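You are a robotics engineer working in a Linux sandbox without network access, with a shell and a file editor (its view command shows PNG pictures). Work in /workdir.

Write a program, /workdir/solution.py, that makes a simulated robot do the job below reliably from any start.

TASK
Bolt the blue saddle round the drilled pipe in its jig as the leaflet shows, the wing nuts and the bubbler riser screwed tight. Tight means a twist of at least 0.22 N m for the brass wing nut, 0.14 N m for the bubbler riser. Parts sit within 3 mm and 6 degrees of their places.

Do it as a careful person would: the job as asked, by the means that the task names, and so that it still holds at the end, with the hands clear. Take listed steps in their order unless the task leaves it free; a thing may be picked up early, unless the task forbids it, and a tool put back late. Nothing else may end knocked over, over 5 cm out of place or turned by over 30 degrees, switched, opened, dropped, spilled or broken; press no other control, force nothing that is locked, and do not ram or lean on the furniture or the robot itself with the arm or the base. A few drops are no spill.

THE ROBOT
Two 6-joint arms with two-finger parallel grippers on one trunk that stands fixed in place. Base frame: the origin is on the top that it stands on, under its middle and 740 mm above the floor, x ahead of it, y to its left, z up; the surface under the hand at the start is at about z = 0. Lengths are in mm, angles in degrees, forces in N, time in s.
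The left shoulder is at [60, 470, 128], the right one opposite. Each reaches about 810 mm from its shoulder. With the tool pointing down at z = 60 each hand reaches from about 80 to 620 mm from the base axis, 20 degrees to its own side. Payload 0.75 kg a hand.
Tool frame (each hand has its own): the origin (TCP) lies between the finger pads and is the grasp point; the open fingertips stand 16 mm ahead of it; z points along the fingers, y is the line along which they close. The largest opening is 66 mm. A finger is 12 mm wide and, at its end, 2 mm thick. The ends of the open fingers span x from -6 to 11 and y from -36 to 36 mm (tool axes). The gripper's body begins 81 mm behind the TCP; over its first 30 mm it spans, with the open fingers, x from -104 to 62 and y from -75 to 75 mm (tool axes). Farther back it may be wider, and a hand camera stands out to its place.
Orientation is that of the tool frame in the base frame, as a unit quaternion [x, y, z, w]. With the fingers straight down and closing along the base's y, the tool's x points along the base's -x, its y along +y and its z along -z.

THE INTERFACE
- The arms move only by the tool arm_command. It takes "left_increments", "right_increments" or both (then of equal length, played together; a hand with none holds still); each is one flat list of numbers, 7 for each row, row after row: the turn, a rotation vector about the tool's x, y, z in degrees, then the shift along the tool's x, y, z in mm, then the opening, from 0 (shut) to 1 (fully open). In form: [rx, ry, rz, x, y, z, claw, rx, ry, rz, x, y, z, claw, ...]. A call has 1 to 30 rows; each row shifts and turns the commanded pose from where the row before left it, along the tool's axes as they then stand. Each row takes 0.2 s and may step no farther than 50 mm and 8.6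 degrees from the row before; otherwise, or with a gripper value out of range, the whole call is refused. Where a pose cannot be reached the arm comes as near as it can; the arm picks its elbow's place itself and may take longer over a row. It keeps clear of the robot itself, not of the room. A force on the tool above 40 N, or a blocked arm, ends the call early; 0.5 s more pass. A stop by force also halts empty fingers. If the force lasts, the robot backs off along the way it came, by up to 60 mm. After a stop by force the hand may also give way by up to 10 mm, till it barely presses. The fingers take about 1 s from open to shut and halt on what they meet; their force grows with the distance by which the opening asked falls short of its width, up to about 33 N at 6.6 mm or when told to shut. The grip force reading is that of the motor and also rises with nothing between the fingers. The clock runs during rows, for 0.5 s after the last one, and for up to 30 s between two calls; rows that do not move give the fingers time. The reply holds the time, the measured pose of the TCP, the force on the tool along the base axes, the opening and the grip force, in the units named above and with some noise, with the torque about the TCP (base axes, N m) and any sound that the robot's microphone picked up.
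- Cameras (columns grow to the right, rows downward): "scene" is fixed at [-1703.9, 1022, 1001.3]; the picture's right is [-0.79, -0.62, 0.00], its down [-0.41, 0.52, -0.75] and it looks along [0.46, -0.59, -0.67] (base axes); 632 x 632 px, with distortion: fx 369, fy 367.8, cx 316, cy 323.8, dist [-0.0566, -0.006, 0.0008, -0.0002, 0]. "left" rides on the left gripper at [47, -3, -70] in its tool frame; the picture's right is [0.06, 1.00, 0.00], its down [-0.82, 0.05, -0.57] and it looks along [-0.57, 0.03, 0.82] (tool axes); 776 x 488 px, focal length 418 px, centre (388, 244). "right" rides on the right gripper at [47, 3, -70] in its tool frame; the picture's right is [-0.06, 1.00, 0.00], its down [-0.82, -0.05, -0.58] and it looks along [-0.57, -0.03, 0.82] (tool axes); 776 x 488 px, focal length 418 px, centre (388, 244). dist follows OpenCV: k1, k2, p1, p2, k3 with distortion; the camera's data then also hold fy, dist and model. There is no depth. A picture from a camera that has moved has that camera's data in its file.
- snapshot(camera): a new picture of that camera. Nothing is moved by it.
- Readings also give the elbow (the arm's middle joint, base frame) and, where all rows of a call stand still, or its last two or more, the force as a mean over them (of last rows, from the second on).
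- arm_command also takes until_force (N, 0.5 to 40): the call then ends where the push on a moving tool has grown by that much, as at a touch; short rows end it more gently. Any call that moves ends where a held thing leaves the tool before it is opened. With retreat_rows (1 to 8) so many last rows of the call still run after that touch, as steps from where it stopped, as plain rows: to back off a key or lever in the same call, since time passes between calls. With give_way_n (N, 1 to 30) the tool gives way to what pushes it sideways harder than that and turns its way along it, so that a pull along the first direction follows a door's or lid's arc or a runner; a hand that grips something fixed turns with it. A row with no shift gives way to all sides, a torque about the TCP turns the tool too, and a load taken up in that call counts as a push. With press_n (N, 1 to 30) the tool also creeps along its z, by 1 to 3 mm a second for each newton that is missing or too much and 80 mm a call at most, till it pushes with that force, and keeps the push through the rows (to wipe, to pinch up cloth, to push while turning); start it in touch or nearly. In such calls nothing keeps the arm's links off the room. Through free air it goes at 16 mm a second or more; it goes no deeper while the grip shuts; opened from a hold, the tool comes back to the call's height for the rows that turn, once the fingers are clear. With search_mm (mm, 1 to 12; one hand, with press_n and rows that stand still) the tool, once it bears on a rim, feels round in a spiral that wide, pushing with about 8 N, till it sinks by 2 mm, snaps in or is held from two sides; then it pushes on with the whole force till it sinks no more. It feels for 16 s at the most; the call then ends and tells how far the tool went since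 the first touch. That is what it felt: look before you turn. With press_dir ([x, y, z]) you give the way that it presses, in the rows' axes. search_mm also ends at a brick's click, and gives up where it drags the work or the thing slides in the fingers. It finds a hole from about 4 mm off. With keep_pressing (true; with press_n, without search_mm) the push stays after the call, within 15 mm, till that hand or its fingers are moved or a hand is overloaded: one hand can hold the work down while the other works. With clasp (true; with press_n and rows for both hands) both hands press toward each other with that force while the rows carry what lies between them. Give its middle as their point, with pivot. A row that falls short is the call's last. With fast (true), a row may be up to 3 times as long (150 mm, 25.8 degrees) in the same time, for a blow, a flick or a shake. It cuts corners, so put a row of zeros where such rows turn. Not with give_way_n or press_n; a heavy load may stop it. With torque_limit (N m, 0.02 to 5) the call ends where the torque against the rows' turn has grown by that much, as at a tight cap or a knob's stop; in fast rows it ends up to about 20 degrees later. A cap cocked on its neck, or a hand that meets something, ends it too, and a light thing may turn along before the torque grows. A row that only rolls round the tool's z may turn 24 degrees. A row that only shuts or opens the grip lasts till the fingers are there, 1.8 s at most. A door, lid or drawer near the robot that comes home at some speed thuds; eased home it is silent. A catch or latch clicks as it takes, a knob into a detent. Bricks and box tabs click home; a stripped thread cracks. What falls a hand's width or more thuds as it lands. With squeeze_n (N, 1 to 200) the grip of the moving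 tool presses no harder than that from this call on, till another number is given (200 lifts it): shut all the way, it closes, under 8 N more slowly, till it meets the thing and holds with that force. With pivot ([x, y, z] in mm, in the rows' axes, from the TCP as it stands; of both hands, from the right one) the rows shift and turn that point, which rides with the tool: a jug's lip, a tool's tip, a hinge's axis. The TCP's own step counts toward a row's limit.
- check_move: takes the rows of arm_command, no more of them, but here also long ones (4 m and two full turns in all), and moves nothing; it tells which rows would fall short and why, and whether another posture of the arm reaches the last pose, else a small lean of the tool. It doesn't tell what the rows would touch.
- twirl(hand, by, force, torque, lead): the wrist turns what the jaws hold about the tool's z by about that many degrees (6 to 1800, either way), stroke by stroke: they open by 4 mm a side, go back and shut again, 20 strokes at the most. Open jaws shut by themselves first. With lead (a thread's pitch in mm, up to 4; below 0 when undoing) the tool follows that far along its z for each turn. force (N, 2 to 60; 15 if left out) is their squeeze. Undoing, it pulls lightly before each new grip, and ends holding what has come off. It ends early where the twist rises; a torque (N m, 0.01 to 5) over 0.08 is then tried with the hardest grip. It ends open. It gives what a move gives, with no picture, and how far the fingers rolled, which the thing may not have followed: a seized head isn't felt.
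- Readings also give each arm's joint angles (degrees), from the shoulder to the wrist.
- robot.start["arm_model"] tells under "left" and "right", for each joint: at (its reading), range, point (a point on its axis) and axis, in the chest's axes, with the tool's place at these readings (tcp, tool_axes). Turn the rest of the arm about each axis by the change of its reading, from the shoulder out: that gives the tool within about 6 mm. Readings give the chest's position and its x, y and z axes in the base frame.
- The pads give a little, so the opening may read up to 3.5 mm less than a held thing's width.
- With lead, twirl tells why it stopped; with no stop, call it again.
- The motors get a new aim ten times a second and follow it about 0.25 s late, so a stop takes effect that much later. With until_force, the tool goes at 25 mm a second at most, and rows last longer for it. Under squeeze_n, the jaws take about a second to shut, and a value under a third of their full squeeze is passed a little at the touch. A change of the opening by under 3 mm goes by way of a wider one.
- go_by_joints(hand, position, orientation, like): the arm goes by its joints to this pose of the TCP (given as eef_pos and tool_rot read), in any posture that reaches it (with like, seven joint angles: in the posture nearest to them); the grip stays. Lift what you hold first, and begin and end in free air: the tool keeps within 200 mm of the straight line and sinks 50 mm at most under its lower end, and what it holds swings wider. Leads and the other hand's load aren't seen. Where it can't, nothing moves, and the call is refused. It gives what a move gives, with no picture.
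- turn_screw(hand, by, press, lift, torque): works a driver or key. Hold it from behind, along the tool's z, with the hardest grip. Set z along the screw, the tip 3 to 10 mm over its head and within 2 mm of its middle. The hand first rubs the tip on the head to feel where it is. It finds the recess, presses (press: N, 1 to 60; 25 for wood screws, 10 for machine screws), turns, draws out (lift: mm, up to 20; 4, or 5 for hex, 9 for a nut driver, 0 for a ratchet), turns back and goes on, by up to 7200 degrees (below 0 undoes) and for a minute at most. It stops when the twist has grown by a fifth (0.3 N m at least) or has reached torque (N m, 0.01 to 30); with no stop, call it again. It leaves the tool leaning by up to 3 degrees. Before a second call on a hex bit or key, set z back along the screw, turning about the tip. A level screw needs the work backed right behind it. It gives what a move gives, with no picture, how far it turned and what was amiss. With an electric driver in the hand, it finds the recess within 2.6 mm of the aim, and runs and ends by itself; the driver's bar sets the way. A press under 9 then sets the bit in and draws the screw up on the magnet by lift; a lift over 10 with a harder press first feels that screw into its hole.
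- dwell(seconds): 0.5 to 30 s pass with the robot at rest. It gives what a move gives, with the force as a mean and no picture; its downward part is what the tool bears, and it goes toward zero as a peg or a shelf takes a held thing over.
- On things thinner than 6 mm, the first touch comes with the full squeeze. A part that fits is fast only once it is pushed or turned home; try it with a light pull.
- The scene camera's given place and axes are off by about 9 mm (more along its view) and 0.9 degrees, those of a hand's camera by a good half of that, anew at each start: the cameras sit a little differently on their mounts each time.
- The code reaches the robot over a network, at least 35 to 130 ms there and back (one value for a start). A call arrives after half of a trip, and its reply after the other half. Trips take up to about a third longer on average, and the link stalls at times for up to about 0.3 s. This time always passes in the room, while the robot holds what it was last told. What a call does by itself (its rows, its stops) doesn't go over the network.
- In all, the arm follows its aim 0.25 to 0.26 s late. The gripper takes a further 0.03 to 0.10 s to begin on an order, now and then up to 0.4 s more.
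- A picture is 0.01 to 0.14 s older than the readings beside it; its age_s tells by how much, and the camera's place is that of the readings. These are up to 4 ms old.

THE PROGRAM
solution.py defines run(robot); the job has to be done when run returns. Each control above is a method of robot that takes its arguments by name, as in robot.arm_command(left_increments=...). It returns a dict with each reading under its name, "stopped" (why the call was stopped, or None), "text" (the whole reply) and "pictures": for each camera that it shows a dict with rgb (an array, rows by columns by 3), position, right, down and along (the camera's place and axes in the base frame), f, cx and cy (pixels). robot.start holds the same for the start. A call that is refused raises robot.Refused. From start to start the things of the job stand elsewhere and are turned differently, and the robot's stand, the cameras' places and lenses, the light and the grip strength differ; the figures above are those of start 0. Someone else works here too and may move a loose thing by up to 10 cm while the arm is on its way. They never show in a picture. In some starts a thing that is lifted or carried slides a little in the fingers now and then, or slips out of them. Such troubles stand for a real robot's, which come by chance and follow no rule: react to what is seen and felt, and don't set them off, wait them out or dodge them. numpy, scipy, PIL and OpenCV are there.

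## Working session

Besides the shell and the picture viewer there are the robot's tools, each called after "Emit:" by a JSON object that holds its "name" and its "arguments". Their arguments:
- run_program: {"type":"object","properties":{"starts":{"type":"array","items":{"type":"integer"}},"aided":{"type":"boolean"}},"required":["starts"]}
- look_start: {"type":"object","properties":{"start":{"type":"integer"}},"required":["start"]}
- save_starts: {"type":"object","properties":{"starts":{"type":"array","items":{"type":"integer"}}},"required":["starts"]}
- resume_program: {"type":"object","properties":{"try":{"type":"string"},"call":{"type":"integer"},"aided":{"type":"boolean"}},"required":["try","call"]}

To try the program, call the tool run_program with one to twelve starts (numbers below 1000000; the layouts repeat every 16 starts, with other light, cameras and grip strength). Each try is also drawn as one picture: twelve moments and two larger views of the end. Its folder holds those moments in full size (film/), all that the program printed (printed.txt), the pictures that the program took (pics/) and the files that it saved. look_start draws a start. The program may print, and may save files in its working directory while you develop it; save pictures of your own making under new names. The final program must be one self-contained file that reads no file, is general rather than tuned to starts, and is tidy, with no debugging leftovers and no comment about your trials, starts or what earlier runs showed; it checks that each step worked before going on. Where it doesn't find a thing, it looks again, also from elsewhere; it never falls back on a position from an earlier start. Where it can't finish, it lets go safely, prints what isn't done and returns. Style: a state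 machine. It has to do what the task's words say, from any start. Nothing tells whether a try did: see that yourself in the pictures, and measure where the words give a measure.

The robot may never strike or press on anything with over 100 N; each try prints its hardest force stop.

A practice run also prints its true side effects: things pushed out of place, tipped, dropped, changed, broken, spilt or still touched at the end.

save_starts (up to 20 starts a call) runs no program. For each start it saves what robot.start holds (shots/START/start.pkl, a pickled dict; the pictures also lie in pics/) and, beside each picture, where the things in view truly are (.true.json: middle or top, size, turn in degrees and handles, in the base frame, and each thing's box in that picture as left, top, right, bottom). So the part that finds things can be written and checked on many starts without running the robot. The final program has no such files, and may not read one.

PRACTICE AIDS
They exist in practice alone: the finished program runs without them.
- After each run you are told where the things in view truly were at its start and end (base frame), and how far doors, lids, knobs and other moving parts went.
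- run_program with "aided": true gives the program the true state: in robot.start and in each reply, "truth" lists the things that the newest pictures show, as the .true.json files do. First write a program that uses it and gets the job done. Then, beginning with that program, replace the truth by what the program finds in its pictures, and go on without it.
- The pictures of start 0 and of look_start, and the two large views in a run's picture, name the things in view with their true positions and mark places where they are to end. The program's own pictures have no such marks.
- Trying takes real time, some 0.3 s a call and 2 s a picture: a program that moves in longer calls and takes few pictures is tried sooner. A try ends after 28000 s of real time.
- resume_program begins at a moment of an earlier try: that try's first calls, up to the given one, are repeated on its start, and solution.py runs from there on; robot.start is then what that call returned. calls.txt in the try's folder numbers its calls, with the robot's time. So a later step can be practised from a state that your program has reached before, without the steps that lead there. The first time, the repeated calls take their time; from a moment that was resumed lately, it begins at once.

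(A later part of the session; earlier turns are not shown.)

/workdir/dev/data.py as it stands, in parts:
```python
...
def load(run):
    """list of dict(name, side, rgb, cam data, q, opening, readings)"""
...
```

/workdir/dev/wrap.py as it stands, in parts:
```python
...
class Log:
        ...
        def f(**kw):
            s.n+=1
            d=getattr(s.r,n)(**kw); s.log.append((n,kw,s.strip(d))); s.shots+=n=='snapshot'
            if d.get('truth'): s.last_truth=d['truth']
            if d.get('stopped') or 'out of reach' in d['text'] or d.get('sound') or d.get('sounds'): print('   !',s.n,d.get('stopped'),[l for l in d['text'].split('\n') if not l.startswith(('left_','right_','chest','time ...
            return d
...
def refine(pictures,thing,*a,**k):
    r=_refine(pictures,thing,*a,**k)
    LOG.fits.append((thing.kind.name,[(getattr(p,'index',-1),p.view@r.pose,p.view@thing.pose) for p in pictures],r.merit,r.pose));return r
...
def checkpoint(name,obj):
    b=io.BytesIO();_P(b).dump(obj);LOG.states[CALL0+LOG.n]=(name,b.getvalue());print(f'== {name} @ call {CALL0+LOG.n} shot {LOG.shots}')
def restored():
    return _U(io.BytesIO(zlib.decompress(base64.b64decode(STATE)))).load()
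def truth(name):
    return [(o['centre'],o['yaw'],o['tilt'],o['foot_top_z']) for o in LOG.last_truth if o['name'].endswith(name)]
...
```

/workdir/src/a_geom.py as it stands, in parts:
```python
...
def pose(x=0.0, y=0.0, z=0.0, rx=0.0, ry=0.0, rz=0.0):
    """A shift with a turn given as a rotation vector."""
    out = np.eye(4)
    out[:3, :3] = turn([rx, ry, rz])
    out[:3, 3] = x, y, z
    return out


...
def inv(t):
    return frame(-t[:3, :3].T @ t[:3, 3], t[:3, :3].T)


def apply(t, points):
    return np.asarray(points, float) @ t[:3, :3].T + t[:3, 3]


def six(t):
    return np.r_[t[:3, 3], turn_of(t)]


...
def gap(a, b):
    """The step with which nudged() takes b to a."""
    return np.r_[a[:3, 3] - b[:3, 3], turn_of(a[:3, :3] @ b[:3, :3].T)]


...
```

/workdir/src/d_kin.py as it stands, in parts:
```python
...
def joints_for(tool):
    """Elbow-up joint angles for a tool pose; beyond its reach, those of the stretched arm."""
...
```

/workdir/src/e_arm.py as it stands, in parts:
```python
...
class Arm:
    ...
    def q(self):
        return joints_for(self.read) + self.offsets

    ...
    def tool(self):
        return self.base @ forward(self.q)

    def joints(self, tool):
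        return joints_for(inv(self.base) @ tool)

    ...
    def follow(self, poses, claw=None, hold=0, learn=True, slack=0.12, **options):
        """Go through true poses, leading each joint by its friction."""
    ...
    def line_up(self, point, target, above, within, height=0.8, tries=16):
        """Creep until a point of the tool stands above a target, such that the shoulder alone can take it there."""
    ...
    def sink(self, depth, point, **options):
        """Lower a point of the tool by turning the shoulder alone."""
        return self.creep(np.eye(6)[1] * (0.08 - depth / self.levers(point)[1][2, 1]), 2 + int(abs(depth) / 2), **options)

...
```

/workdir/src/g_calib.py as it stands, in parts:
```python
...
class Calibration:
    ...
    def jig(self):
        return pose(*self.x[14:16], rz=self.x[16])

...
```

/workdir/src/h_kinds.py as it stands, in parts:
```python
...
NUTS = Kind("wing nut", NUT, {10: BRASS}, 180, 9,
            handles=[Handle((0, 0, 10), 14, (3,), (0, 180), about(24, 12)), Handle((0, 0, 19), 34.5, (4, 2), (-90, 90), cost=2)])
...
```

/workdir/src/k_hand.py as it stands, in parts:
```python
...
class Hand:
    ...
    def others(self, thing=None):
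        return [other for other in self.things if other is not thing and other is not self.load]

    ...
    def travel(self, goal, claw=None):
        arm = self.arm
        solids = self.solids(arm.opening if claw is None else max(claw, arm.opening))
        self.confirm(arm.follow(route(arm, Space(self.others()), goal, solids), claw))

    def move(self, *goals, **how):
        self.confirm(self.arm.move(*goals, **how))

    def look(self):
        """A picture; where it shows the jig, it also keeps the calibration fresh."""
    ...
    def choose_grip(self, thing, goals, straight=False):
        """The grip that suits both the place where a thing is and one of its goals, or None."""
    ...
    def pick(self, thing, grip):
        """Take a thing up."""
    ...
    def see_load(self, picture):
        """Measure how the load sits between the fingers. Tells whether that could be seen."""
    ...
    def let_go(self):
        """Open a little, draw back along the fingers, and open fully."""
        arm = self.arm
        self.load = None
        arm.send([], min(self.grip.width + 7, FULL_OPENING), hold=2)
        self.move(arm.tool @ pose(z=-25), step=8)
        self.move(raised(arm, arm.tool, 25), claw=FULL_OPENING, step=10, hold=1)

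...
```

```bash
cd /workdir && cat src/z_job.py dev/build.py dev/wrap.py dev/o.sh dev/lib.py dev/data.py; ls dev runs keep
```

```text
# ---------------------------------------------------------------- the job, as a state machine

SURVEY = [(50, 190, 330, -8, 0), (80, 210, 310, 0, 0), (78, 340, 310, 0, 0), (60, 440, 310, 15, 0), (38, 380, 310, 0, 0),
          (40, 380, 310, 0, 90), (10, 380, 310, 0, 90), (-20, 320, 310, 0, 90), (-30, 200, 310, 0, 90),
          (25, 200, 310, 0, 40), (0, 300, 310, 0, -40), (-5, 440, 310, 15, -160), (50, 380, 310, 0, -160)]
TOUR = [(200, -110, 0, 0), (220, -60, 15, -10), (280, 10, 25, 15), (230, 45, -15, 0), (170, 80, -5, -20),
        (220, 110, 15, 0), (200, 170, 0, 10)]
BENCH = (40, 570, -670, 200)
STOCK = {PIPES: 1, OUTLETS: 1, LOWERS: 1, RACKS: 1, RISERS: 1, GROMMETS: 1, NUTS: 2, BOLTS: 2, WASHERS: 2}


class Job:
    """Each state does its work and returns the next state."""

    def __init__(self, robot):
        self.robot, self.hand = robot, Hand(robot)
        self.steps = leaflet_steps()
        self.step = self.trouble = None
        self.setbacks = 0

    def run(self, state):
        while state:
            print('>>', state.__name__, self.step and self.step.kind.name, self.hand.arm.reply['time_s'])  #dbg
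            try:
                state = state()
            except Trouble as trouble:
                print('TROUBLE', trouble)  #dbg
                self.trouble, self.setbacks = trouble, self.setbacks + 1
                state = self.recover if self.setbacks < 6 else self.give_up

    def sweep(self):
        pictures = []
        for view in SURVEY:
            self.hand.move(radial(*view), claw=FULL_OPENING)
            pictures.append(self.hand.arm.look())
        return pictures

    def take_in(self, pictures, kind, area=BENCH, fallen=False):
        """Add the things of a kind that are not known yet. Tells whether there were any."""
        things = self.hand.things
        missing = STOCK.get(kind, 1) - sum(thing.kind is kind for thing in things)
        known = [thing for thing in things if thing.kind is not RACKS or kind not in (GROMMETS, WASHERS)]
        found = search(pictures, kind, known, area, missing, fallen) if missing else []
        print('  found', kind.name, [(six(t.pose), round(t.merit, 2)) for t in found])  #dbg
        things += found
        return bool(found)

    # ---- states

    def park_left(self):
        """The left arm is not needed; it goes out of the way."""
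        start, shoulder = self.robot.start, SHOULDER[:2] * [1, -1]
        at, axes = np.array(start["left_eef_pos"]), Rotation.from_quat(start["left_tool_rot"]).as_matrix()
        if at[1] < shoulder[1] - 70:
            rows = []
            for goal in (np.r_[shoulder + 380 * unit(at[:2] - shoulder), 290], np.r_[shoulder + [340, 0], 290]):
                count = int(norm(goal - at) / 45) + 1
                rows += [0, 0, 0, *((goal - at) @ axes / count).tolist(), 1] * count
                at = goal
            self.robot.arm_command(left_increments=rows)
        return self.survey

    def survey(self):
        """Calibrate at the jig, and find what stands on the bench."""
        hand = self.hand
        arm, calibration = hand.arm, hand.calibration
        arm.resync()
        hand.move(raised(arm, arm.tool, 310 - arm.tool[2, 3]), claw=FULL_OPENING)
        pictures = self.sweep()
        calibration.see_fingers([pictures[0], pictures[9]])
        if not any(calibration.spot_jig(pictures[i], hand.jig.pose[:2, 3]) for i in (0, 9, 12, 1)):
            raise Trouble("the jig is not to be seen")
        for picture in pictures:
            arm.register(picture)
            calibration.see_jig(picture)
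        hand.move_jig()
        for picture in pictures:
            arm.register(picture)
        hand.things += [hand.jig, spot_leaflet(pictures, (530, -200)), spot_leaflet(pictures, (400, -880))]
        for view in TOUR:
            tool = viewpoint(apply(hand.jig.pose, [0, 0, 30]), *view)
            if np.isfinite(hand.awkwardness(tool, tool, Space(hand.things), hand_solids(FULL_OPENING))):
                hand.travel(tool)
                pictures.append(hand.look())
        for picture in pictures:
            arm.register(picture)
        print(calibration.x, [(six(t.pose), t.merit) for t in hand.things[3:]])  #dbg
        for kind in STOCK:
            self.take_in(pictures, kind)
        cradles = [Thing(CRADLE, pose(*t.pose[:2, 3], rz=yaw_of(t.pose)), CRADLES)
                   for t in hand.things if t.kind is PIPES and t.pose[2, 3] > 21]
        hand.things += cradles
        self.take_in(pictures, CRADLES)
        return self.choose

    def choose(self):
        """Go on with the first step that is not done."""
        step = next((step for step in self.steps if not step.part), None)
        checkpoint('choose ' + (step.kind.name if step else ''), self)  #dbg
        if step is not self.step:
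            self.step, self.setbacks, self.trouble = step, 0, None
        return self.fetch if step else self.finish

    def find(self):
        """Look for the step's part: first round the place where it was last, then all over the bench."""
        hand, kind = self.hand, self.step.kind
        if isinstance(self.trouble, Gone):
            x, y = self.trouble.point
            pictures, area = hand.look_at(np.array([x, y, 10]), 280, 3), (x - 135, x + 135, y - 135, y + 135)
            if not self.trouble.fell and self.take_in(pictures, kind, area) or self.take_in(pictures, kind, area, True):
                return self.fetch
        hand.travel(radial(*SURVEY[0]), FULL_OPENING)
        pictures = self.sweep()
        if self.take_in(pictures, kind) or self.take_in(pictures, kind, fallen=True):
            return self.fetch
        raise Trouble(f"no {kind.name} is to be seen")

    def fetch(self):
        hand, step = self.hand, self.step
        loose = [thing for thing in hand.things if thing.kind is step.kind and thing.seat is None]
        if not loose:
            return self.find
        thing = max(loose, key=lambda thing: thing.merit)
        goals = twins(step.kind, pose(z=step.release) @ hand.jig.pose @ step.seat)
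        grip = hand.choose_grip(thing, goals, straight=bool(step.thread))
        if not grip:
            raise Trouble("no grip")
        hand.pick(thing, grip)
        return self.fit

    def fit(self):
        hand, step, part = self.hand, self.step, self.hand.load
        part.seat = hand.insert(step)
        hand.move_jig()
        hand.let_go()
        step.part = part
        return self.check

    def check(self):
        """See that the part sits in its place."""
        hand, step, part = self.hand, self.step, self.step.part
        picture = hand.look()
        seen = refine([picture], part, (1.5, 1.5, 1.5, 3, 3, 5), hand.others(part), (6, 4, 2.5, 1.5, 1, 1))
        print('  placed', seen.merit, seen.support, gap(seen.pose, part.pose), truth(part.kind.name.split()[-1]))  #dbg
        for base in {later.base.part for later in self.steps if later.base and later.base.part and not later.part}:
            hand.see_seated(base, picture)
        return self.choose

    def recover(self):
        """Get the hand clear of things again after a trouble."""
        hand, arm = self.hand, self.hand.arm
        if hand.load:
            return self.give_up
        arm.send([], min(arm.opening + 8, FULL_OPENING), hold=1)
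        arm.move(raised(arm, arm.tool, 50), step=15)
        arm.resync()
        return self.choose

    def give_up(self):
        print("Not done:", ", ".join(step.kind.name for step in self.steps if not step.part), "-", self.trouble)

    def finish(self):
        self.hand.move(raised(self.hand.arm, self.hand.arm.tool, 80))


def run(robot):
    job = Job(robot)
    job.run(job.park_left)
import glob,sys,pickle,base64,zlib
"""build.py final | dev [files] [run@call]"""
parts=[open(f).read().strip('\n') for f in sorted(glob.glob('/workdir/src/*.py'))]
s='\n\n\n'.join(parts)+'\n'
if sys.argv[1]=='final': s=''.join(l for l in s.splitlines(True) if not l.rstrip().endswith('#dbg'))
else:
    for f in sys.argv[2:]:
        if '@' in f:
            run,call=f.split('@');st=pickle.load(open(f'/workdir/runs/{run}/states.pkl','rb'))[int(call)]
            s+=f"\nCALL0={call}\nSTATE={base64.b64encode(zlib.compress(st[1])).decode()!r}\n";print('state',st[0])
        else: s+='\n\n'+open(f).read()
    s+=open('/workdir/dev/wrap.py').read()
compile(s,'solution.py','exec')
open('/workdir/solution.py','w').write(s)


# ======== dev wrapper
import pickle, contextlib, traceback, io, base64, zlib, sys, time as _time
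np.set_printoptions(suppress=True, linewidth=200, precision=2)
class Log:
    def __init__(s,r): s.r=r; s.start=r.start; s.log=[('start',{},s.strip(r.start))]; s.Refused=r.Refused; s.n=0; s.shots=0; s.fits=[]; s.states={}; s.last_truth=r.start.get('truth') or []
    def strip(s,d): return {k:({c:{a:b for a,b in p.items() if a!='rgb'} for c,p in v.items()} if k=='pictures' else v) for k,v in d.items()}
    def __getattr__(s,n):
        if n.startswith('__'): raise AttributeError(n)
        def f(**kw):
            s.n+=1
            d=getattr(s.r,n)(**kw); s.log.append((n,kw,s.strip(d))); s.shots+=n=='snapshot'
            if d.get('truth'): s.last_truth=d['truth']
            if d.get('stopped') or 'out of reach' in d['text'] or d.get('sound') or d.get('sounds'): print('   !',s.n,d.get('stopped'),[l for l in d['text'].split('\n') if not l.startswith(('left_','right_','chest','time'))])
            return d
        return f
_look=Arm.look
def _look2(s):
    p=_look(s);p.index=LOG.shots-1;return p
Arm.look=_look2
_refine=refine
def refine(pictures,thing,*a,**k):
    r=_refine(pictures,thing,*a,**k)
    LOG.fits.append((thing.kind.name,[(getattr(p,'index',-1),p.view@r.pose,p.view@thing.pose) for p in pictures],r.merit,r.pose));return r
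def _shared():
    out={k:v for k,v in globals().items() if isinstance(v,(Mesh,Kind))}
    return {**out,'LOG':LOG}
class _P(pickle.Pickler):
    def persistent_id(s,o):
        if isinstance(o,(Mesh,Kind,Log)): return next((('g',k) for k,v in _shared().items() if v is o),None)
        if isinstance(o,type) and globals().get(o.__name__) is o and o.__module__==Arm.__module__: return ('g',o.__name__)
        if isinstance(o,Picture): return ('g','_nothing')
_nothing=None
class _U(pickle.Unpickler):
    def persistent_load(s,k): return globals()[k[1]]
def checkpoint(name,obj):
    b=io.BytesIO();_P(b).dump(obj);LOG.states[CALL0+LOG.n]=(name,b.getvalue());print(f'== {name} @ call {CALL0+LOG.n} shot {LOG.shots}')
def restored():
    return _U(io.BytesIO(zlib.decompress(base64.b64decode(STATE)))).load()
def truth(name):
    return [(o['centre'],o['yaw'],o['tilt'],o['foot_top_z']) for o in LOG.last_truth if o['name'].endswith(name)]
CALL0=globals().get('CALL0',0);STATE=globals().get('STATE')
_body=globals().get('body') or run
def run(robot):
    robot=Log(robot);globals()['LOG']=robot;t0=_time.process_time()
    try:
        with open('out.txt','w') as f, contextlib.redirect_stdout(f):
            try: _body(robot)
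            except Exception: traceback.print_exc(file=f); print('CRASH',traceback.format_exc()[-200:])
    finally:
        pickle.dump(robot.log,open('log.pkl','wb'));pickle.dump(robot.fits,open('fits.pkl','wb'));pickle.dump(robot.states,open('states.pkl','wb'))
    print(''.join(open('out.txt').readlines()[-2:])[-300:],'cpu',round(_time.process_time()-t0))
#!/bin/bash
# o.sh run [from-pattern] [lines]
f=/workdir/runs/$1/out.txt
sed 's/array//g;s/np.float64//g;s/np.int64//g;s/ \+/ /g;s/\[ /[/g;s/\(\.[0-9][0-9]\)[0-9]\+/\1/g' $f | awk -v p="$2" 'p==""||$0~p{on=1} on' | head -${3:-400} | cut -c1-${W:-170}
import glob,sys,os
sys.path.insert(0,'/workdir/dev')
for _f in sorted(glob.glob('/workdir/src/[a-y]_*.py')): exec(compile(open(_f).read(),_f,'exec'))
from data import *
from sheet import sheet
np.set_printoptions(suppress=True,linewidth=170,precision=2)
def pic(v):
    d=dict(v['cam']);d['rgb']=cv2.imread(v['file'])[...,::-1]
    return Picture(d)
def draw(p,items,scale=2,box=None,pad=15,gain=1.0,spacing=3):
    """items: (mesh,t)"""
    im=cv2.resize(np.clip(p.rgb[...,::-1]*float(gain),0,255).astype(np.uint8),None,fx=scale,fy=scale,interpolation=cv2.INTER_CUBIC);allp=[]
    for k,(m,t) in enumerate(items):
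        o=Outline(p,m,t,[it for j,it in enumerate(items) if j!=k],spacing)
        if not len(o.points): continue
        px,_=o.place(t)
        if k==0: allp.append(px)
        for u in (px+.5)*scale-.5: cv2.circle(im,(int(round(u[0]*8)),int(round(u[1]*8))),6,[(0,0,255),(255,0,255),(0,255,255),(255,255,0)][k%4],-1,cv2.LINE_AA,3)
    if box=='auto' and allp:
        a=np.concatenate(allp);box=[*np.maximum(a.min(0)-pad,0),*(a.max(0)+pad)]
    if box is not None and box!='auto':
        b=[max(0,int(x*scale)) for x in box];im=im[b[1]:b[3],b[0]:b[2]]
    return im
def shape_ba(build,P,free,pics,ts,reaches=(3,2,1.5,1,1,1),pose_info=None,others=None,sig=1.0,spacing=3):
    """ts: poses of the object in each camera; each is refined freely (with a weak prior)."""
    P=dict(P);ts=list(ts);n=len(free);P0=dict(P);t0=list(ts)
    for reach in reaches:
        M=build(P);dM=[(build({**P,k:P[k]+.01}).points-M.points)/.01 for k in free]
        H=np.eye(n)/sig**2;g=np.array([P0[k]-P[k] for k in free])/sig**2;blocks=[];rms=[]
        for j,(p,t) in enumerate(zip(pics,ts)):
            o=Outline(p,M,t,others[j] if others else (),spacing)
            if len(o.points)<5: blocks.append(None);continue
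            px,nr=o.place(t);off,cl=p.edges_near(px,nr,reach)
            f=lambda pts,tt:(p.project(apply(tt,pts))*nr).sum(1)
            b,Jp=slopes(lambda x:f(o.points,nudged(t,x)),np.zeros(6))
            e=M.ends[o.edges]
            Js=np.stack([(f(o.points+.01*(d[e[:,0]]*(1-o.share)+d[e[:,1]]*o.share),t)-b)/.01 for d in dM],1)
            w=o.weights*cl/(1+(off/(.55*reach))**2);rms.append(np.sqrt((w*off**2).sum()/w.sum()))
            I=np.eye(6)*.01 if pose_info is None else pose_info
            A=Jp.T@(Jp*w[:,None])+I;B=Jp.T@(Js*w[:,None]);c=Jp.T@(w*off)+I@gap(t0[j],t)
            H+=Js.T@(Js*w[:,None])-B.T@np.linalg.solve(A,B);g+=Js.T@(w*off)-B.T@np.linalg.solve(A,c);blocks.append((A,B,c))
        d=np.linalg.solve(H,g)
        for k,x in zip(free,d): P[k]+=x
        ts=[t if b is None else nudged(t,np.linalg.solve(b[0],b[2]-b[1]@d)) for t,b in zip(ts,blocks)]
    print('rms',round(np.mean(rms),3),{k:round(float(P[k]),2) for k in P})
    return P,ts
def dark_blind(p):
    p.blind=cv2.dilate(cv2.morphologyEx((p.smooth.max(2)-p.smooth.min(2)<12).astype(np.uint8)*(p.smooth.max(2)<75),cv2.MORPH_OPEN,np.ones((15,15))),np.ones((9,9)))>0
    return p
def offline(run,x=None):
    """registered pictures of a run, the calibration and all truth seen"""
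    V,L=load(run)
    if x is None: x=pickle.load(open(run+'/cal.pkl','rb'))
    A=Arm.__new__(Arm);A.offsets,A.mount,A.base=Calibration.chain(x);C=Calibration(A);C.x=x
    P=[A.develop(dict(v['cam'],rgb=cv2.imread(v['file'])[...,::-1]),v['opening']) for v in V if v['side']=='right']
    T={}
    for n,k,r in L:
        for o in r.get('truth') or []: T.setdefault((o['name'],*np.round(o['centre'][:2],-1)),o)
    return A,C,P,list(T.values())
import pickle,glob,cv2,numpy as np,json
def load(run):
    """list of dict(name, side, rgb, cam data, q, opening, readings)"""
    d=glob.glob(f'/workdir/runs/{run:03d}_*')[0] if isinstance(run,int) else run
    log=pickle.load(open(d+'/log.pkl','rb'))
    files=sorted(f for f in glob.glob(d+'/pics/*.png')+glob.glob(d+'/shots/*.png') if not f.split('/')[-1].startswith('000_'))
    out=[];last=log[0][2];k=0
    for n,kw,r in log[1:]:
        if n=='snapshot':
            side=kw['camera'];c=r['pictures'][side]
            out.append(dict(file=files[k],side=side,cam=c,read=last,truth=r.get('truth'),q=np.delete(last[side+'_joint angles'],2),opening=last[side+'_opening']));k+=1
        elif 'right_eef_pos' in r: last=r
    return out,log
def camT(c):
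    T=np.eye(4);T[:3,:3]=np.array([c['right'],c['down'],c['along']]).T
    u,_,v=np.linalg.svd(T[:3,:3]);T[:3,:3]=u@v;T[:3,3]=c['position'];return T
dev:
ba.pkl
ba.py
ba2.py
base0.py
build.py
cal0.py
cal8.pkl
cal_start1.pkl
common.py
cov.py
d1.py
d2.py
d3.py
d4.py
d5.py
d6.py
data.py
f1.py
j1.py
kin0.py
lay.py
lib.py
o.sh
s1.py
s2.py
s3.py
s4.py
s5.py
shapes.py
sheet.py
t1.py
t10.py
t11.py
t12.py
t13.py
t14.py
t2.py
t20.py
t21.py
t22.py
t23.py
t3.py
t4.py
t5.py
t6.py
t7.py
t8.py
t9.py
wrap.py
x1.py
x10.py
x2.py
x3.py
x4.py
x5.py
x6.py
x7.py
x8.py
x8a.py
x9.py

keep:
010_start13
010_start2
010_start5
010_start9

runs:
002_start1
003_start1
004_start1
005_start1
006_start9
007_start9
008_start11
009_start0
009_start13
009_start2
009_start5
010_start13
010_start2
010_start5
010_start9
011_start13
011_start9
012_start13
013_start13
014_start9
015_start9
016_start3
016_start4
016_start6
016_start7
017_start3
```

```bash
cd /workdir && ls runs/017_start3 runs/017_start3/film; ls runs/017_start3/pics | head -50; cat dev/x10.py; dev/o.sh 017_start3 "" 120; python3 -c "
import json;d=json.load(open('shots/3/pics/000_scene.true.json')) if False else None"; ls shots shots/3 shots/3/pics
```

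```text
runs/017_start3:
calls.txt
film
film.png
fits.pkl
log.pkl
out.txt
pics
printed.txt
solution.py
states.pkl

runs/017_start3/film:
00_0s.png
01_16s.png
02_51s.png
03_89s.png
04_107s.png
05_128s.png
06_163s.png
07_196s.png
08_231s.png
09_273s.png
10_388s.png
11_438s.png
233_right.json
233_right.png
234_right.json
234_right.png
238_right.json
238_right.png
240_right.json
240_right.png
251_right.json
251_right.png
254_right.json
254_right.png
256_right.json
256_right.png
268_right.json
268_right.png
271_right.json
271_right.png
273_right.json
273_right.png
279_right.json
279_right.png
281_right.json
281_right.png
283_right.json
283_right.png
293_right.json
293_right.png
298_right.json
298_right.png
309_right.json
309_right.png
315_right.json
315_right.png
329_right.json
329_right.png
def body(robot):
    J=restored();H=J.hand;p=H.look()
    for n in ('bolt','half','pipe','grommet','outlet'): print(n,truth(n))
    for s in J.steps[:2]: H.see_seated(s.part,p)
    J.run(J.choose)
bolt [([340.0, -190.0, 51.0], -30.0, 0, [35.0, 66.0]), ([260.0, -190.0, 51.0], -90.0, 0, [35.0, 66.0])]
half [([299.0, -190.0, 36.0], 90.0, 0, [26.0, 46.0])]
pipe [([299.0, -190.0, 48.0], -90.0, 7, [29.0, 66.0])]
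grommet [([301.0, -191.0, 67.0], 124.0, 1, [56.0, 78.0])]
outlet [([300.0, -190.0, 72.0], -90.0, 2, [48.0, 96.0])]
 seated bolt 0.72 [-0.07 -0.14 0. 0.04 -0.01 0. ] [39.93 -0.14 35. 0.03 -0.03 60. ]
 seated bolt 0.79 [0.21 -0.16 -0. -0.02 0.02 -0. ] [-39.79 -0.16 35. -0.02 0.02 -0. ]
>> choose saddle outlet 285.8
== choose washer @ call 204 shot 1
>> fetch washer 285.8
 grip washer 4.9 (([0. , 0. , 0.9]), ([2.5, 0. , 12.5]), ((270), (12), (0)))
 pick 16 0.9 0.95 [-0.27 -0.55 0.67 -0.02 -0.01 -3.45]
 pick 2 0.88 0.86 [-0.13 -0.03 0.27 0.01 0.13 -0.93]
 settled [0.19 0.6 -0.4 -0.74 0.45 0.31]
 shut 18.4 26.6 [0.29 0.09 0.37 -0.83 0.38 0.3 ]
 load 0.56 18.4 [-0.6 -0.04 1.18 0.26 -0.37 0.59]
>> fit washer 326.2
 load 0.72 18.4 [-0.53 -0.01 0.56 0.63 -1.14 0.61]
 jig 0.74 [1.02 -0.16 40.94 -0.62 -1.47 -0.97]
 load 0.81 18.4 [-0.52 -0.11 0.85 -0.03 0.65 0.46]
 jig 0.63 [0.24 -0.29 15.51 -0.02 0.58 -0.49]
 lined True [0.27 0.17 13.78 -0.32 -0.14 0.78]
 sunk [-0.25 -0.17 8.77 -0.7 0.43 0.68] [-1.1, -1.1, -0.3]
 down 4 [0.22 0.32 4.55 0.14 -0.15 0.02] [3.6, 3.0, -1.0]
>> check washer 349.2
 placed 0.0 0.0 [0.18 0.6 -2.98 1.18 -0.14 0.56] [([340.0, -190.0, 53.0], 1.0, 4, [51.0, 55.0])]
 seated bolt 0.0 [0. 0. 0. -0. -0. -0.] [-39.79 -0.16 35. -0.02 0.02 -0. ]
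>> choose washer 349.2
== choose washer @ call 236 shot 7
>> fetch washer 349.2
 grip washer 5.7 (([0. , 0. , 0.9]), ([2.5, 0. , 12.5]), ((75), (-24), (0)))
 pick 16 0.86 0.91 [-0.34 0.32 -0.02 0.07 0.03 -0.33]
 pick 2 0.89 0.92 [0.18 0.25 -0.36 0.26 -0.05 0.28]
 settled [-0.84 0.08 -0.63 -0.24 0.02 0.29]
 shut 18.7 26.1 [-1.75 1.06 -0.49 -0.14 0.07 0.38]
 load 0.54 18.7 [0.01 0.14 -1.2 0.08 -3.44 0.13]
>> fit washer 376.4
 slid? 0.4 0.37 [-3.04 -0.08 5.38 -0.02 -9.37 0.7 ]
 load 0.4 18.7 [-0.01 0.35 -0.7 -0.71 -2.4 4.51]
 jig 0.70 [0.31 -0.54 44.05 4.05 -0.35 -4.32]
 load 0.5 18.7 [0.32 -0.42 -0.01 0.67 2.21 -3.9 ]
 jig 0.67 [1.45 -1.05 18.22 -2.71 0.03 3.28]
 lined True [0.12 0.43 14.29 0.13 0.08 0.03]
 sunk [0.54 0.71 11.08 -0.13 0.31 0.11] [-1.9, -2.0, 4.8]
 sunk [1.09 2.11 9.08 -0.39 0.56 0.21] [-3.2, -4.1, 11.2]
 down 6 [1.1 1.94 9.18 0.66 -0.35 -0.22] [0.8, 1.2, 3.4]
 slid? 0.18 0.56 [-2.56 -0.2 5.06 -1.72 27.88 5.34]
 load 0.56 18.2 [-2.56 -0.2 5.06 -1.72 27.88 5.34]
 jig 0.62 [2.61 2.74 11.8 -18.32 21.53 -4.43]
 lined True [0.53 0.22 14. 0.46 0.67 -0.92]
 sunk [0.79 -0.02 10.49 -0.06 0.6 -0.73] [-0.1, -2.2, 3.7]
 sunk [1.3 1.17 9.96 -0.16 0.29 -0.59] [-2.2, -3.0, 6.8]
 load 0.63 18.2 [0.13 0.13 -0.63 -0.03 -1.79 0.41]
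 jig 0.70 [-0.94 0.19 16.45 1.86 -0.51 0.1 ]
 lined True [1.31 0.22 14.25 -0.1 -0.04 -0.15]
 sunk [1.18 0.45 10.04 -0.63 0.21 0.03] [-0.8, -2.7, 2.4]
 sunk [1.91 1.49 10.11 -0.84 -0.09 0.21] [-1.5, -2.9, 6.2]
 load 0.6 18.2 [0.21 0.01 -0.59 -0. -0.12 -0.38]
 jig 0.66 [1.62 -1.98 15.83 -0.31 -0.31 -0.1 ]
 lined True [-0.32 0.61 14.59 0.07 -0.17 0.24]
 sunk [-0.37 0.47 10.26 -0.69 0.25 0.26] [-1.0, -0.5, 3.6]
 sunk [0.81 1.66 10.34 -0.91 0.15 0.28] [-2.0, -3.0, 6.7]
 load 0.59 18.2 [0.24 0.03 -0.56 -0.05 -0.6 0.26]
 jig 0.71 [-0.72 -0.13 17.76 0.76 -0.22 0.2 ]
 lined True [0.2 1.38 13.92 -0.21 0.39 0.07]
 sunk [-0.1 1.35 9.69 -0.83 0.46 0.34] [-0.5, -0.1, 0.8]
 sunk [-0.28 0.74 5.04 -1.55 0.74 0.37] [-1.1, -0.6, 1.3]
 down 6 [0.88 0.96 6.44 -0.15 -0.15 0.22] [1.0, 2.7, 0.3]
>> check washer 436.1
 placed 0.69 0.69 [0.27 -0.12 -1.54 -3.39 1.68 0.02] [([340.0, -190.0, 57.0], 0.0, 2, [56.0, 59.0]), ([260.0, -190.0, 54.0], -129.0, 2, [53.0, 56.0])]
>> choose washer 436.1
== choose @ call 293 shot 17
>> finish None 436.1
shots:
0
1
10
11
12
13
14
15
2
3
4
5
6
7
8
9

shots/3:
pics
start.pkl

shots/3/pics:
000_left.json
000_left.png
000_left.true.json
000_right.json
000_right.png
000_right.true.json
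000_scene.json
000_scene.png
000_scene.true.json
```

```bash
cd /workdir && cat dev/f1.py dev/sheet.py; cat runs/017_start3/printed.txt | cut -c1-300 | head -40; python3 -c "
import json;d=json.load(open('shots/3/pics/000_scene.true.json'));print(json.dumps(d)[:3500])"
```

```text
from lib import *
"""f1.py run kindname [scale] [which...]: draw the logged fits"""
run='/workdir/runs/'+sys.argv[1];V,L=load(run);F=pickle.load(open(run+'/fits.pkl','rb'))
K={k.name:k for k in globals().values() if isinstance(k,Kind)}
ims=[];sc=float(sys.argv[3]) if len(sys.argv)>3 else 3;first=int(sys.argv[4]) if len(sys.argv)>4 else 0;n=int(sys.argv[5]) if len(sys.argv)>5 else 12
for name,views,merit,_ in F:
    i,t,t0=views[-1]
    if name.endswith(sys.argv[2]) and i>=first:
        p=pic(V[i]);k=K[name];c=p.project(apply(t,k.middle));r=max(30,1.5*k.size*p.f/apply(t,k.middle)[2])
        im=draw(p,[(k.mesh,t)],sc,[c[0]-r,c[1]-r,c[0]+r,c[1]+r],gain=1.3,spacing=5)
        if im.size:
            im=cv2.resize(im,(260,260),interpolation=cv2.INTER_AREA);cv2.putText(im,f'{i} {merit:.2f}',(3,14),0,.5,(0,255,255),1);ims.append(im)
sheet(ims[:n],min(n,4 if n<=12 else 6),1)
import cv2,numpy as np,sys
def sheet(files,cols,scale=1.0,out='/workdir/v/a.png',crop=None,label=True):
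    ims=[]
    for f in files:
        im=cv2.imread(f) if isinstance(f,str) else f
        if crop: im=im[crop[1]:crop[3],crop[0]:crop[2]]
        im=cv2.resize(im,None,fx=scale,fy=scale,interpolation=cv2.INTER_AREA if scale<1 else cv2.INTER_CUBIC)
        if label and isinstance(f,str): cv2.putText(im,f.split('/')[-1][:-4],(3,14),0,.45,(0,255,255),1)
        ims.append(im)
    h=max(i.shape[0] for i in ims);w=max(i.shape[1] for i in ims)
    ims=[cv2.copyMakeBorder(i,0,h-i.shape[0],0,w-i.shape[1],0) for i in ims]
    while len(ims)%cols: ims.append(np.zeros_like(ims[0]))
    cv2.imwrite(out,np.vstack([np.hstack(ims[i:i+cols]) for i in range(0,len(ims),cols)]))
if __name__=='__main__':
    sheet(sys.argv[3:],int(sys.argv[1]),float(sys.argv[2]))
== choose  @ call 293 shot 17
>> finish None 436.1
 cpu 48
{"time_s": 0.0, "things": [{"name": "lower saddle half", "centre": [181.0, -78.0, 10.0], "size": [48.0, 106.0, 20.0], "yaw": -146.0, "tilt": 0, "foot_top_z": [0.0, 20.0], "box": [168, 312, 178, 325]}, {"name": "drilled pipe", "centre": [430.0, -212.0, 25.0], "size": [200.0, 33.0, 33.0], "yaw": -90.0, "tilt": 4, "foot_top_z": [7.0, 42.0], "box": [136, 287, 160, 310]}, {"name": "saddle outlet", "centre": [471.0, -483.0, 22.0], "size": [48.0, 106.0, 44.0], "yaw": 173.0, "tilt": 0, "foot_top_z": [0.0, 44.0], "box": [159, 271, 174, 283]}, {"name": "saddle bolt", "centre": [380.0, -56.0, 15.0], "size": [13.0, 15.0, 31.0], "yaw": -34.0, "tilt": 0, "foot_top_z": [0.0, 31.0]}, {"name": "brass wing nut", "centre": [425.0, -370.0, 12.0], "size": [35.0, 14.0, 23.0], "yaw": -131.0, "tilt": 0, "foot_top_z": [0.0, 23.0]}, {"name": "brass wing nut", "centre": [326.0, -433.0, 12.0], "size": [35.0, 14.0, 23.0], "yaw": -179.0, "tilt": 0, "foot_top_z": [0.0, 23.0]}, {"name": "bubbler riser",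 "centre": [154.0, -176.0, 44.0], "size": [27.0, 27.0, 88.0], "yaw": 144.0, "tilt": 0, "foot_top_z": [0.0, 88.0], "box": [180, 299, 188, 313]}, {"name": "torn diaphragm", "centre": [440.0, 330.0, 16.0], "size": [41.0, 41.0, 32.0], "yaw": -90.0, "tilt": 0, "foot_top_z": [0.0, 32.0], "box": [86, 353, 93, 360]}, {"name": "green valve bonnet", "centre": [350.0, 650.0, 29.0], "size": [48.0, 48.0, 57.0], "yaw": -90.0, "tilt": 0, "foot_top_z": [0.0, 57.0], "box": [54, 396, 66, 410]}, {"name": "valve leaflet", "centre": [629.0, 460.0, 133.0], "size": [420.0, 193.0, 265.0], "yaw": -90.0, "tilt": 0, "foot_top_z": [0.0, 265.0], "box": [-22, 302, 86, 402]}, {"name": "tray", "centre": [380.0, 225.0, 12.0], "size": [110.0, 90.0, 24.0], "yaw": -90.0, "tilt": 0, "foot_top_z": [0.0, 24.0], "box": [98, 336, 116, 355]}, {"name": "test gauge", "centre": [245.0, -600.0, 44.0], "size": [51.0, 22.0, 73.0], "yaw": -90.0, "tilt": 0, "foot_top_z": [8.0, 81.0], "box": [203, 263, 207, 273]}, {"name": "pipe rest", "centre": [429.0, -212.0, 11.0], "size": [150.0, 56.0, 21.0], "yaw": -90.0, "tilt": 0, "foot_top_z": [0.0, 21.0], "box": [143, 292, 160, 309]}, {"name": "pump parts board", "centre": [160.0, -600.0, 10.0], "size": [100.0, 230.0, 20.0], "yaw": -90.0, "tilt": 0, "foot_top_z": [0.0, 20.0], "box": [202, 269, 235, 279]}, {"name": "washer board", "centre": [364.0, 71.0, 8.0], "size": [52.0, 170.0, 16.0], "yaw": -98.0, "tilt": 0, "foot_top_z": [0.0, 16.0], "box": [119, 324, 146, 337]}]}
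```

View /workdir/runs/017_start3/film.png

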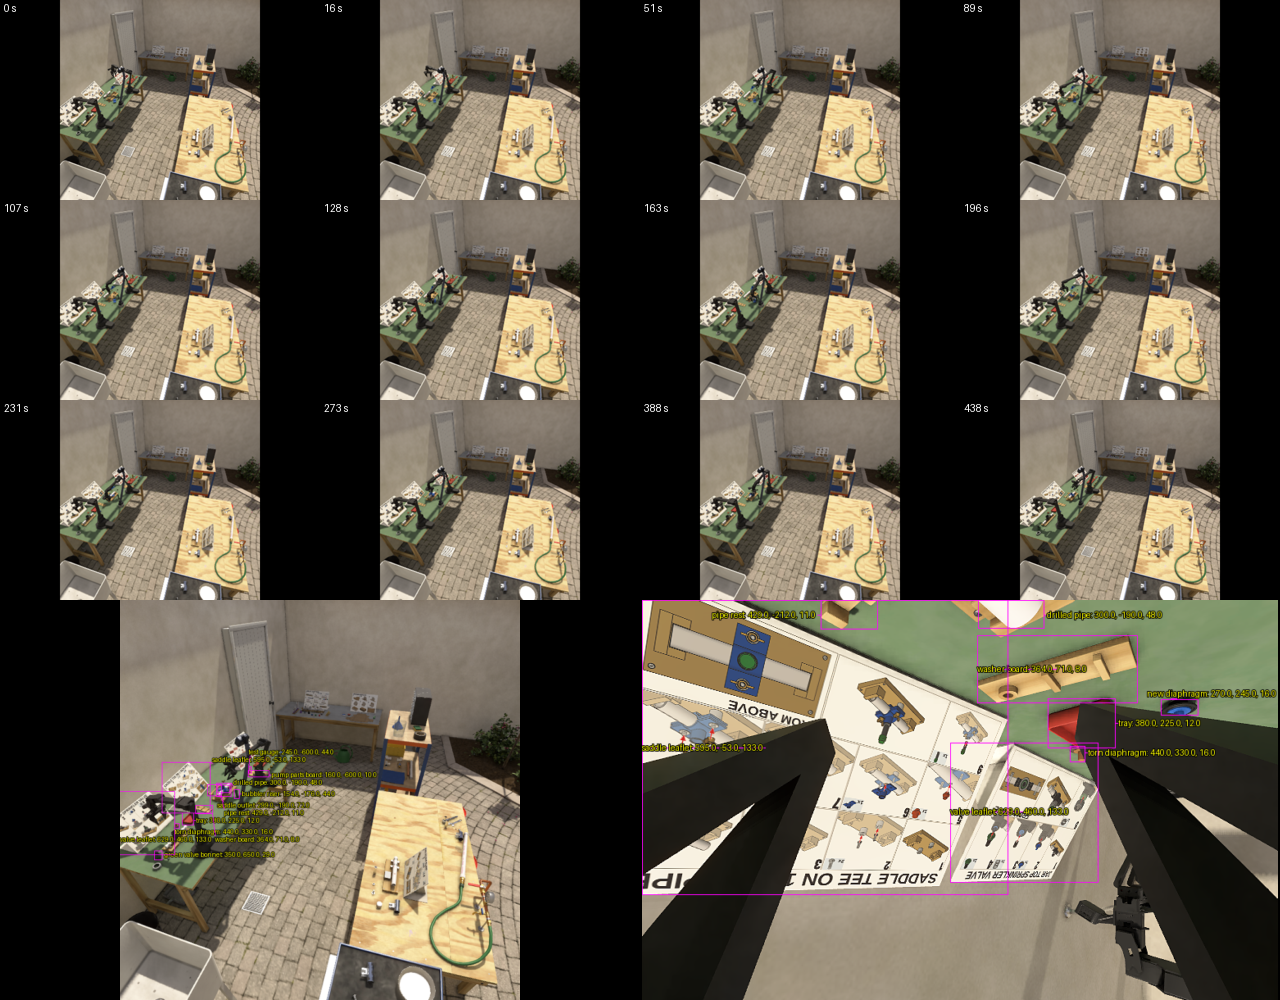

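```bash
cd /workdir && python3 - <<'E'
s=open('dev/data.py').read()
s=s.replace("    out=[];last=log[0][2];k=0\n","    out=[];last=log[0][2];k=0\n    files=sorted(files,key=lambda f:int(f.split('/')[-1].split('_')[0]));ns=sum(n=='snapshot' for n,_,_ in log);files=files[len(files)-ns:]\n")
open('dev/data.py','w').write(s)
E
cd dev && python3 f1.py 017_start3 washer 4 0 18
```

```text
(no output)
```

View /workdir/v/a.png

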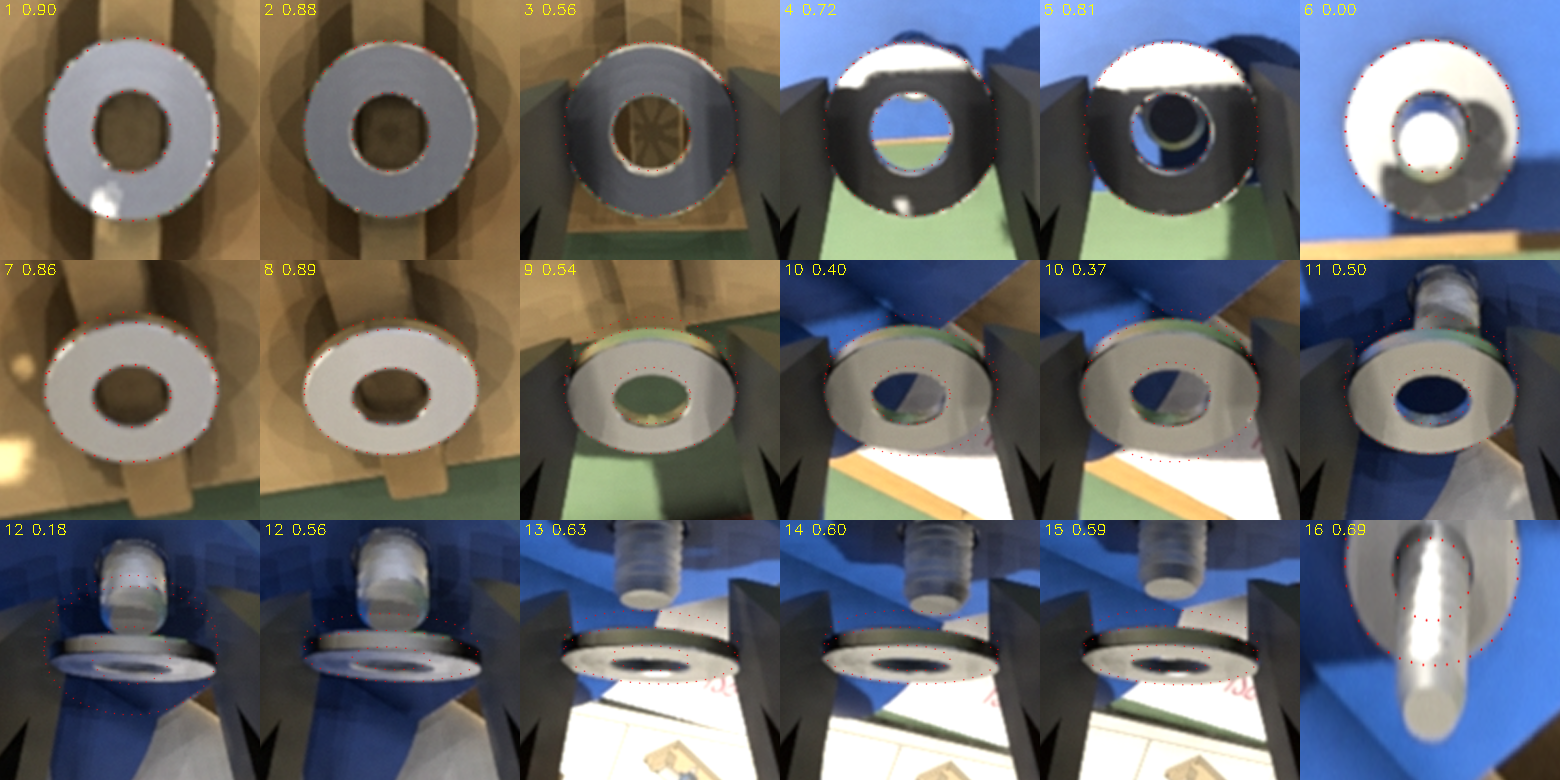

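```bash
cd /workdir && cat > dev/x11.py <<'E'
def rep(A,tag):
    r=A.reply;print('   ',tag,'tip',apply(A.tool,[3.75,0,16]),'q6',A.q[5].round(1),'lag',(joints_for(A.command)+A.offsets-A.q),'F',r['right_wrist_force'],'T',r['right_wrist_torque'],'o',A.opening,r['right_finger_force'])
def body(robot):
    J=restored();H=J.hand;A=H.arm;p=H.look()
    for n in ('washer','outlet','pipe'): print(n,truth(n))
    bolt=J.steps[1].part
    seat=pose(*apply(bolt.seat,[0,0,31.2]))
    nut=min((t for t in H.things if t.kind is NUTS),key=lambda t:t.pose[0,3])
    grip=H.choose_grip(nut,[H.jig.pose@seat@pose(rz=a) for a in range(0,360,30)],True)
    H.pick(nut,grip)
    seat=min((seat@pose(rz=a) for a in range(0,360,5)),key=lambda s:abs(A.joints(H.jig.pose@s@inv(H.hold))[5]+158))
    over=lambda h:pose(z=h)@H.jig.pose@seat@inv(H.hold)
    error=lambda:gap(A.tool@H.hold,H.jig.pose@seat)
    H.travel(over(30));H.see_load(H.look());print('jig',H.calibration.support,error())
    H.move(over(5),step=8);H.see_load(H.look());print('jig',H.calibration.support,error(),truth('nut'))
    H.move(over(2.5),step=8)
    point=H.hold[:3,3]
    print(A.line_up(point,apply(H.jig.pose,seat[:3,3]),2,0.4),error())
    for d in (3.5,3):
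        A.sink(error()[2]+d if d==3.5 else d,point);print('sunk',error());rep(A,'')
    H.see_load(H.look());print(truth('nut'),truth('bolt'))
    J.xs=seat;checkpoint('on bolt',J)
    z0=error()[2];axis=H.jig.pose@seat
    for k in range(4):
        ps=[axis@pose(z=z0-3.5-1.25*a/360,rz=-a)@inv(H.hold) for a in k*80+np.arange(8,81,8)]
        print(A.follow(ps,learn=False));rep(A,'turn');print(gap(A.tool@H.hold,axis))
    H.see_load(H.look());print(truth('nut'),truth('bolt'))
    checkpoint('turned',J)
    H.move(A.tool@pose(z=-3),learn=False);rep(A,'pull')
    H.see_load(H.look());print(truth('nut'),truth('bolt'))
    H.let_go();p=H.look();print(truth('nut'),truth('bolt'),truth('washer'),truth('outlet'))
    seen=refine([p],nut,(1.5,1.5,1.5,3,3,8),H.others(nut),(6,4,2.5,1.5,1,1));print(seen.merit,six(inv(H.jig.pose)@seen.pose))
    nut.pose=seen.pose;J.nut=nut
    checkpoint('released',J)
E
python3 dev/build.py dev dev/x11.py 017_start3@293
```

```text
state choose 
```

Emit:
{"name": "resume_program", "arguments": {"try": "017_start3", "call": 293, "aided": true}}

```text
start 3: the program ran to its end; ended at 494 s after 36 calls; force stops 0; side effects: none; picture: runs/018_start3/film.png
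truly, at the start (base frame, mm): lower saddle half middle [181.0, -78.0, 10.0], turned -146.0 degrees; drilled pipe middle [430.0, -212.0, 25.0], turned -90.0 degrees; saddle outlet middle [471.0, -483.0, 22.0], turned 173.0 degrees; saddle bolt middle [380.0, -56.0, 15.0], turned -34.0 degrees; brass wing nut middle [425.0, -370.0, 12.0], turned -131.0 degrees; brass wing nut middle [326.0, -433.0, 12.0], turned -179.0 degrees; bubbler riser middle [154.0, -176.0, 44.0], turned 144.0 degrees; torn diaphragm middle [440.0, 330.0, 16.0], turned -90.0 degrees; green valve bonnet middle [350.0, 650.0, 29.0], turned -90.0 degrees; valve leaflet middle [629.0, 460.0, 133.0], turned -90.0 degrees; tray middle [380.0, 225.0, 12.0], turned -90.0 degrees; test gauge middle [245.0, -600.0, 44.0], turned -90.0 degrees; pipe rest middle [429.0, -212.0, 11.0], turned -90.0 degrees; pump parts board middle [160.0, -600.0, 10.0], turned -90.0 degrees; washer board middle [364.0, 71.0, 8.0], turned -98.0 degrees
truly, at the end (base frame, mm): lower saddle half middle [301.0, -190.0, 36.0], turned 90.0 degrees; drilled pipe middle [301.0, -191.0, 48.0], turned -90.0 degrees; orange grommet middle [300.0, -190.0, 67.0], turned 124.0 degrees; saddle outlet middle [300.0, -190.0, 72.0], turned -90.0 degrees; saddle bolt middle [340.0, -190.0, 51.0], turned -30.0 degrees; saddle washer middle [340.0, -190.0, 56.0], turned 1.0 degrees; saddle bolt middle [260.0, -190.0, 51.0], turned -94.0 degrees; saddle washer middle [260.0, -190.0, 55.0], turned -130.0 degrees; brass wing nut middle [425.0, -370.0, 12.0], turned -131.0 degrees; brass wing nut middle [260.0, -190.0, 74.0], turned 82.0 degrees; bubbler riser middle [154.0, -176.0, 44.0], turned 144.0 degrees; pipe rest middle [429.0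, -212.0, 11.0], turned -90.0 degrees; torn diaphragm middle [440.0, 330.0, 16.0], turned -90.0 degrees; green valve bonnet middle [350.0, 650.0, 29.0], turned -90.0 degrees; valve leaflet middle [629.0, 460.0, 133.0], turned -90.0 degrees; washer board middle [364.0, 71.0, 8.0], turned -98.0 degrees
0.5512489336871139 [-40.3    1.02  63.23  -0.41  -0.04 -98.21]
== released @ call 329 shot 10
 cpu 9
```

```bash
cd /workdir; W=230 dev/o.sh 018_start3
```

```text
washer [([340.0, -189.0, 57.0], 2.0, 2, [56.0, 58.0]), ([261.0, -189.0, 55.0], -130.0, 2, [53.0, 56.0])]
outlet [([299.0, -190.0, 72.0], -90.0, 2, [48.0, 95.0])]
pipe [([300.0, -191.0, 48.0], -90.0, 2, [31.0, 65.0])]
 grip wing nut 0.0 (([0., 0., 10.]), ([2.5, 0. , 13. ]), ((0), (0), (0)))
 pick 16 0.68 0.7 [-0.28 -0.25 0.17 0.05 -0.36 -0.36]
 pick 2 0.64 0.59 [-0.09 -0.01 0.64 0.06 -0.3 0.02]
 settled [0.28 -0.26 0.29 -0.06 0.21 0.24]
 shut 13.4 26.3 [0.78 -0.16 0.19 -0.06 0.21 0.12]
 load 0.62 13.4 [-0.37 -0.14 -0.13 0.49 -0.72 0.12]
 load 0.65 13.4 [-0.28 0.01 0.38 -0.24 -0.33 -0.11]
jig 0.73 [2. -0.51 27.91 -0.5 0.21 0.25]
 load 0.54 13.4 [0.19 -0.32 0.45 0.74 2.56 -0.23]
jig 0.82 [1.73 -0.1 2.93 1.93 -1.57 0.6 ] [([262.0, -191.0, 81.0], 35.0, 2, [69.0, 93.0])]
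True [0.54 0.17 1.84 -0.22 -0. 0.44]
sunk [-0.64 0.04 -2.9 -0.62 0.46 0.4 ]
 tip [259.37 -181.88 71.17] q6 -160.2 lag [-0.06 0. -0.73 -0.17 0.2 -0.02] F [-2.9, -1.1, 2.0] T [-0.01, 0.03, -0.01] o 13.4 25.8
sunk [-0.39 0.39 -3.02 -0.77 0.54 0.41]
 tip [259.62 -181.51 71.05] q6 -160.2 lag [-0.02 0.38 -0.39 0.02 -0.19 -0. ] F [-1.7, -2.3, 9.1] T [-0.05, 0.06, -0.04] o 13.4 26.4
 load 0.59 13.4 [0.24 0.08 -0.28 0.16 0.57 0.18]
[([261.0, -189.0, 75.0], 35.0, 2, [63.0, 87.0])] [([261.0, -190.0, 51.0], -90.0, 2, [35.0, 66.0])]
== on bolt @ call 318 shot 7
True
 turn tip [259.57 -183.28 71. ] q6 -83.0 lag [-0.29 -0.99 0.11 0.33 -0.53 0.41] F [1.0, 1.4, 4.4] T [-0.14, 0.05, 0.03] o 13.4 26.0
[0.19 0.08 -2.79 0.36 0.01 -79.43]
True
 turn tip [258.16 -183.49 70.65] q6 -2.4 lag [0.14 -0.85 -0.04 0.06 -0.38 0.29] F [2.5, 1.4, 4.0] T [-0.15, 0.05, 0.04] o 13.4 25.9
[0.15 -0.24 -3.13 0.53 0.33 -159.52]
True
 turn tip [258.05 -182.64 70.35] q6 80.3 lag [0.19 0.31 -1.03 -0.01 -0.2 0.4 ] F [-3.3, -4.7, 5.2] T [0.01, 0.12, 0.1] o 13.4 25.5
[0.13 -0.77 -3.44 -0.06 -0.17 120.46]
True
 turn tip [259.17 -180.31 69.55] q6 160.6 lag [0.12 -0.07 -0.74 0.31 -0.32 0.36] F [-2.6, -5.6, 5.2] T [-0.02, -0.02, 0.09] o 13.5 25.8
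[-0.07 1.2 -4.24 0. -0.04 40.6 ]
 load 0.67 13.5 [-0.49 -0.06 -0.42 0.7 -1.82 -1.1 ]
[([261.0, -188.0, 74.0], 77.0, 3, [62.0, 87.0])] [([340.0, -190.0, 51.0], -30.0, 0, [35.0, 66.0]), ([260.0, -189.0, 51.0], -100.0, 3, [35.0, 67.0])]
== turned @ call 323 shot 8
 pull tip [258.5 -180.43 72.08] q6 160.9 lag [0.01 -1.6 -1.17 0.33 -0.2 -0. ] F [-0.6, -2.3, -6.3] T [0.01, -0.07, 0.07] o 13.4 25.7
 load 0.63 13.4 [0.2 -0.11 -0.08 0. 0.85 -0.39]
[([261.0, -189.0, 77.0], 77.0, 2, [64.0, 89.0])] [([340.0, -190.0, 51.0], -30.0, 0, [35.0, 66.0]), ([260.0, -189.0, 53.0], -99.0, 2, [38.0, 69.0])]
[([425.0, -370.0, 12.0], -131.0, 0, [0.0, 23.0]), ([260.0, -190.0, 74.0], 82.0, 0, [63.0, 86.0])] [([340.0, -190.0, 51.0], -30.0, 0, [35.0, 66.0]), ([260.0, -190.0, 51.0], -94.0, 0, [35.0, 66.0])] [([340.0, -190.0, 56.0], 1.0, 1, 
0.55 [-40.3 1.02 63.23 -0.41 -0.04 -98.21]
== released @ call 329 shot 10
```

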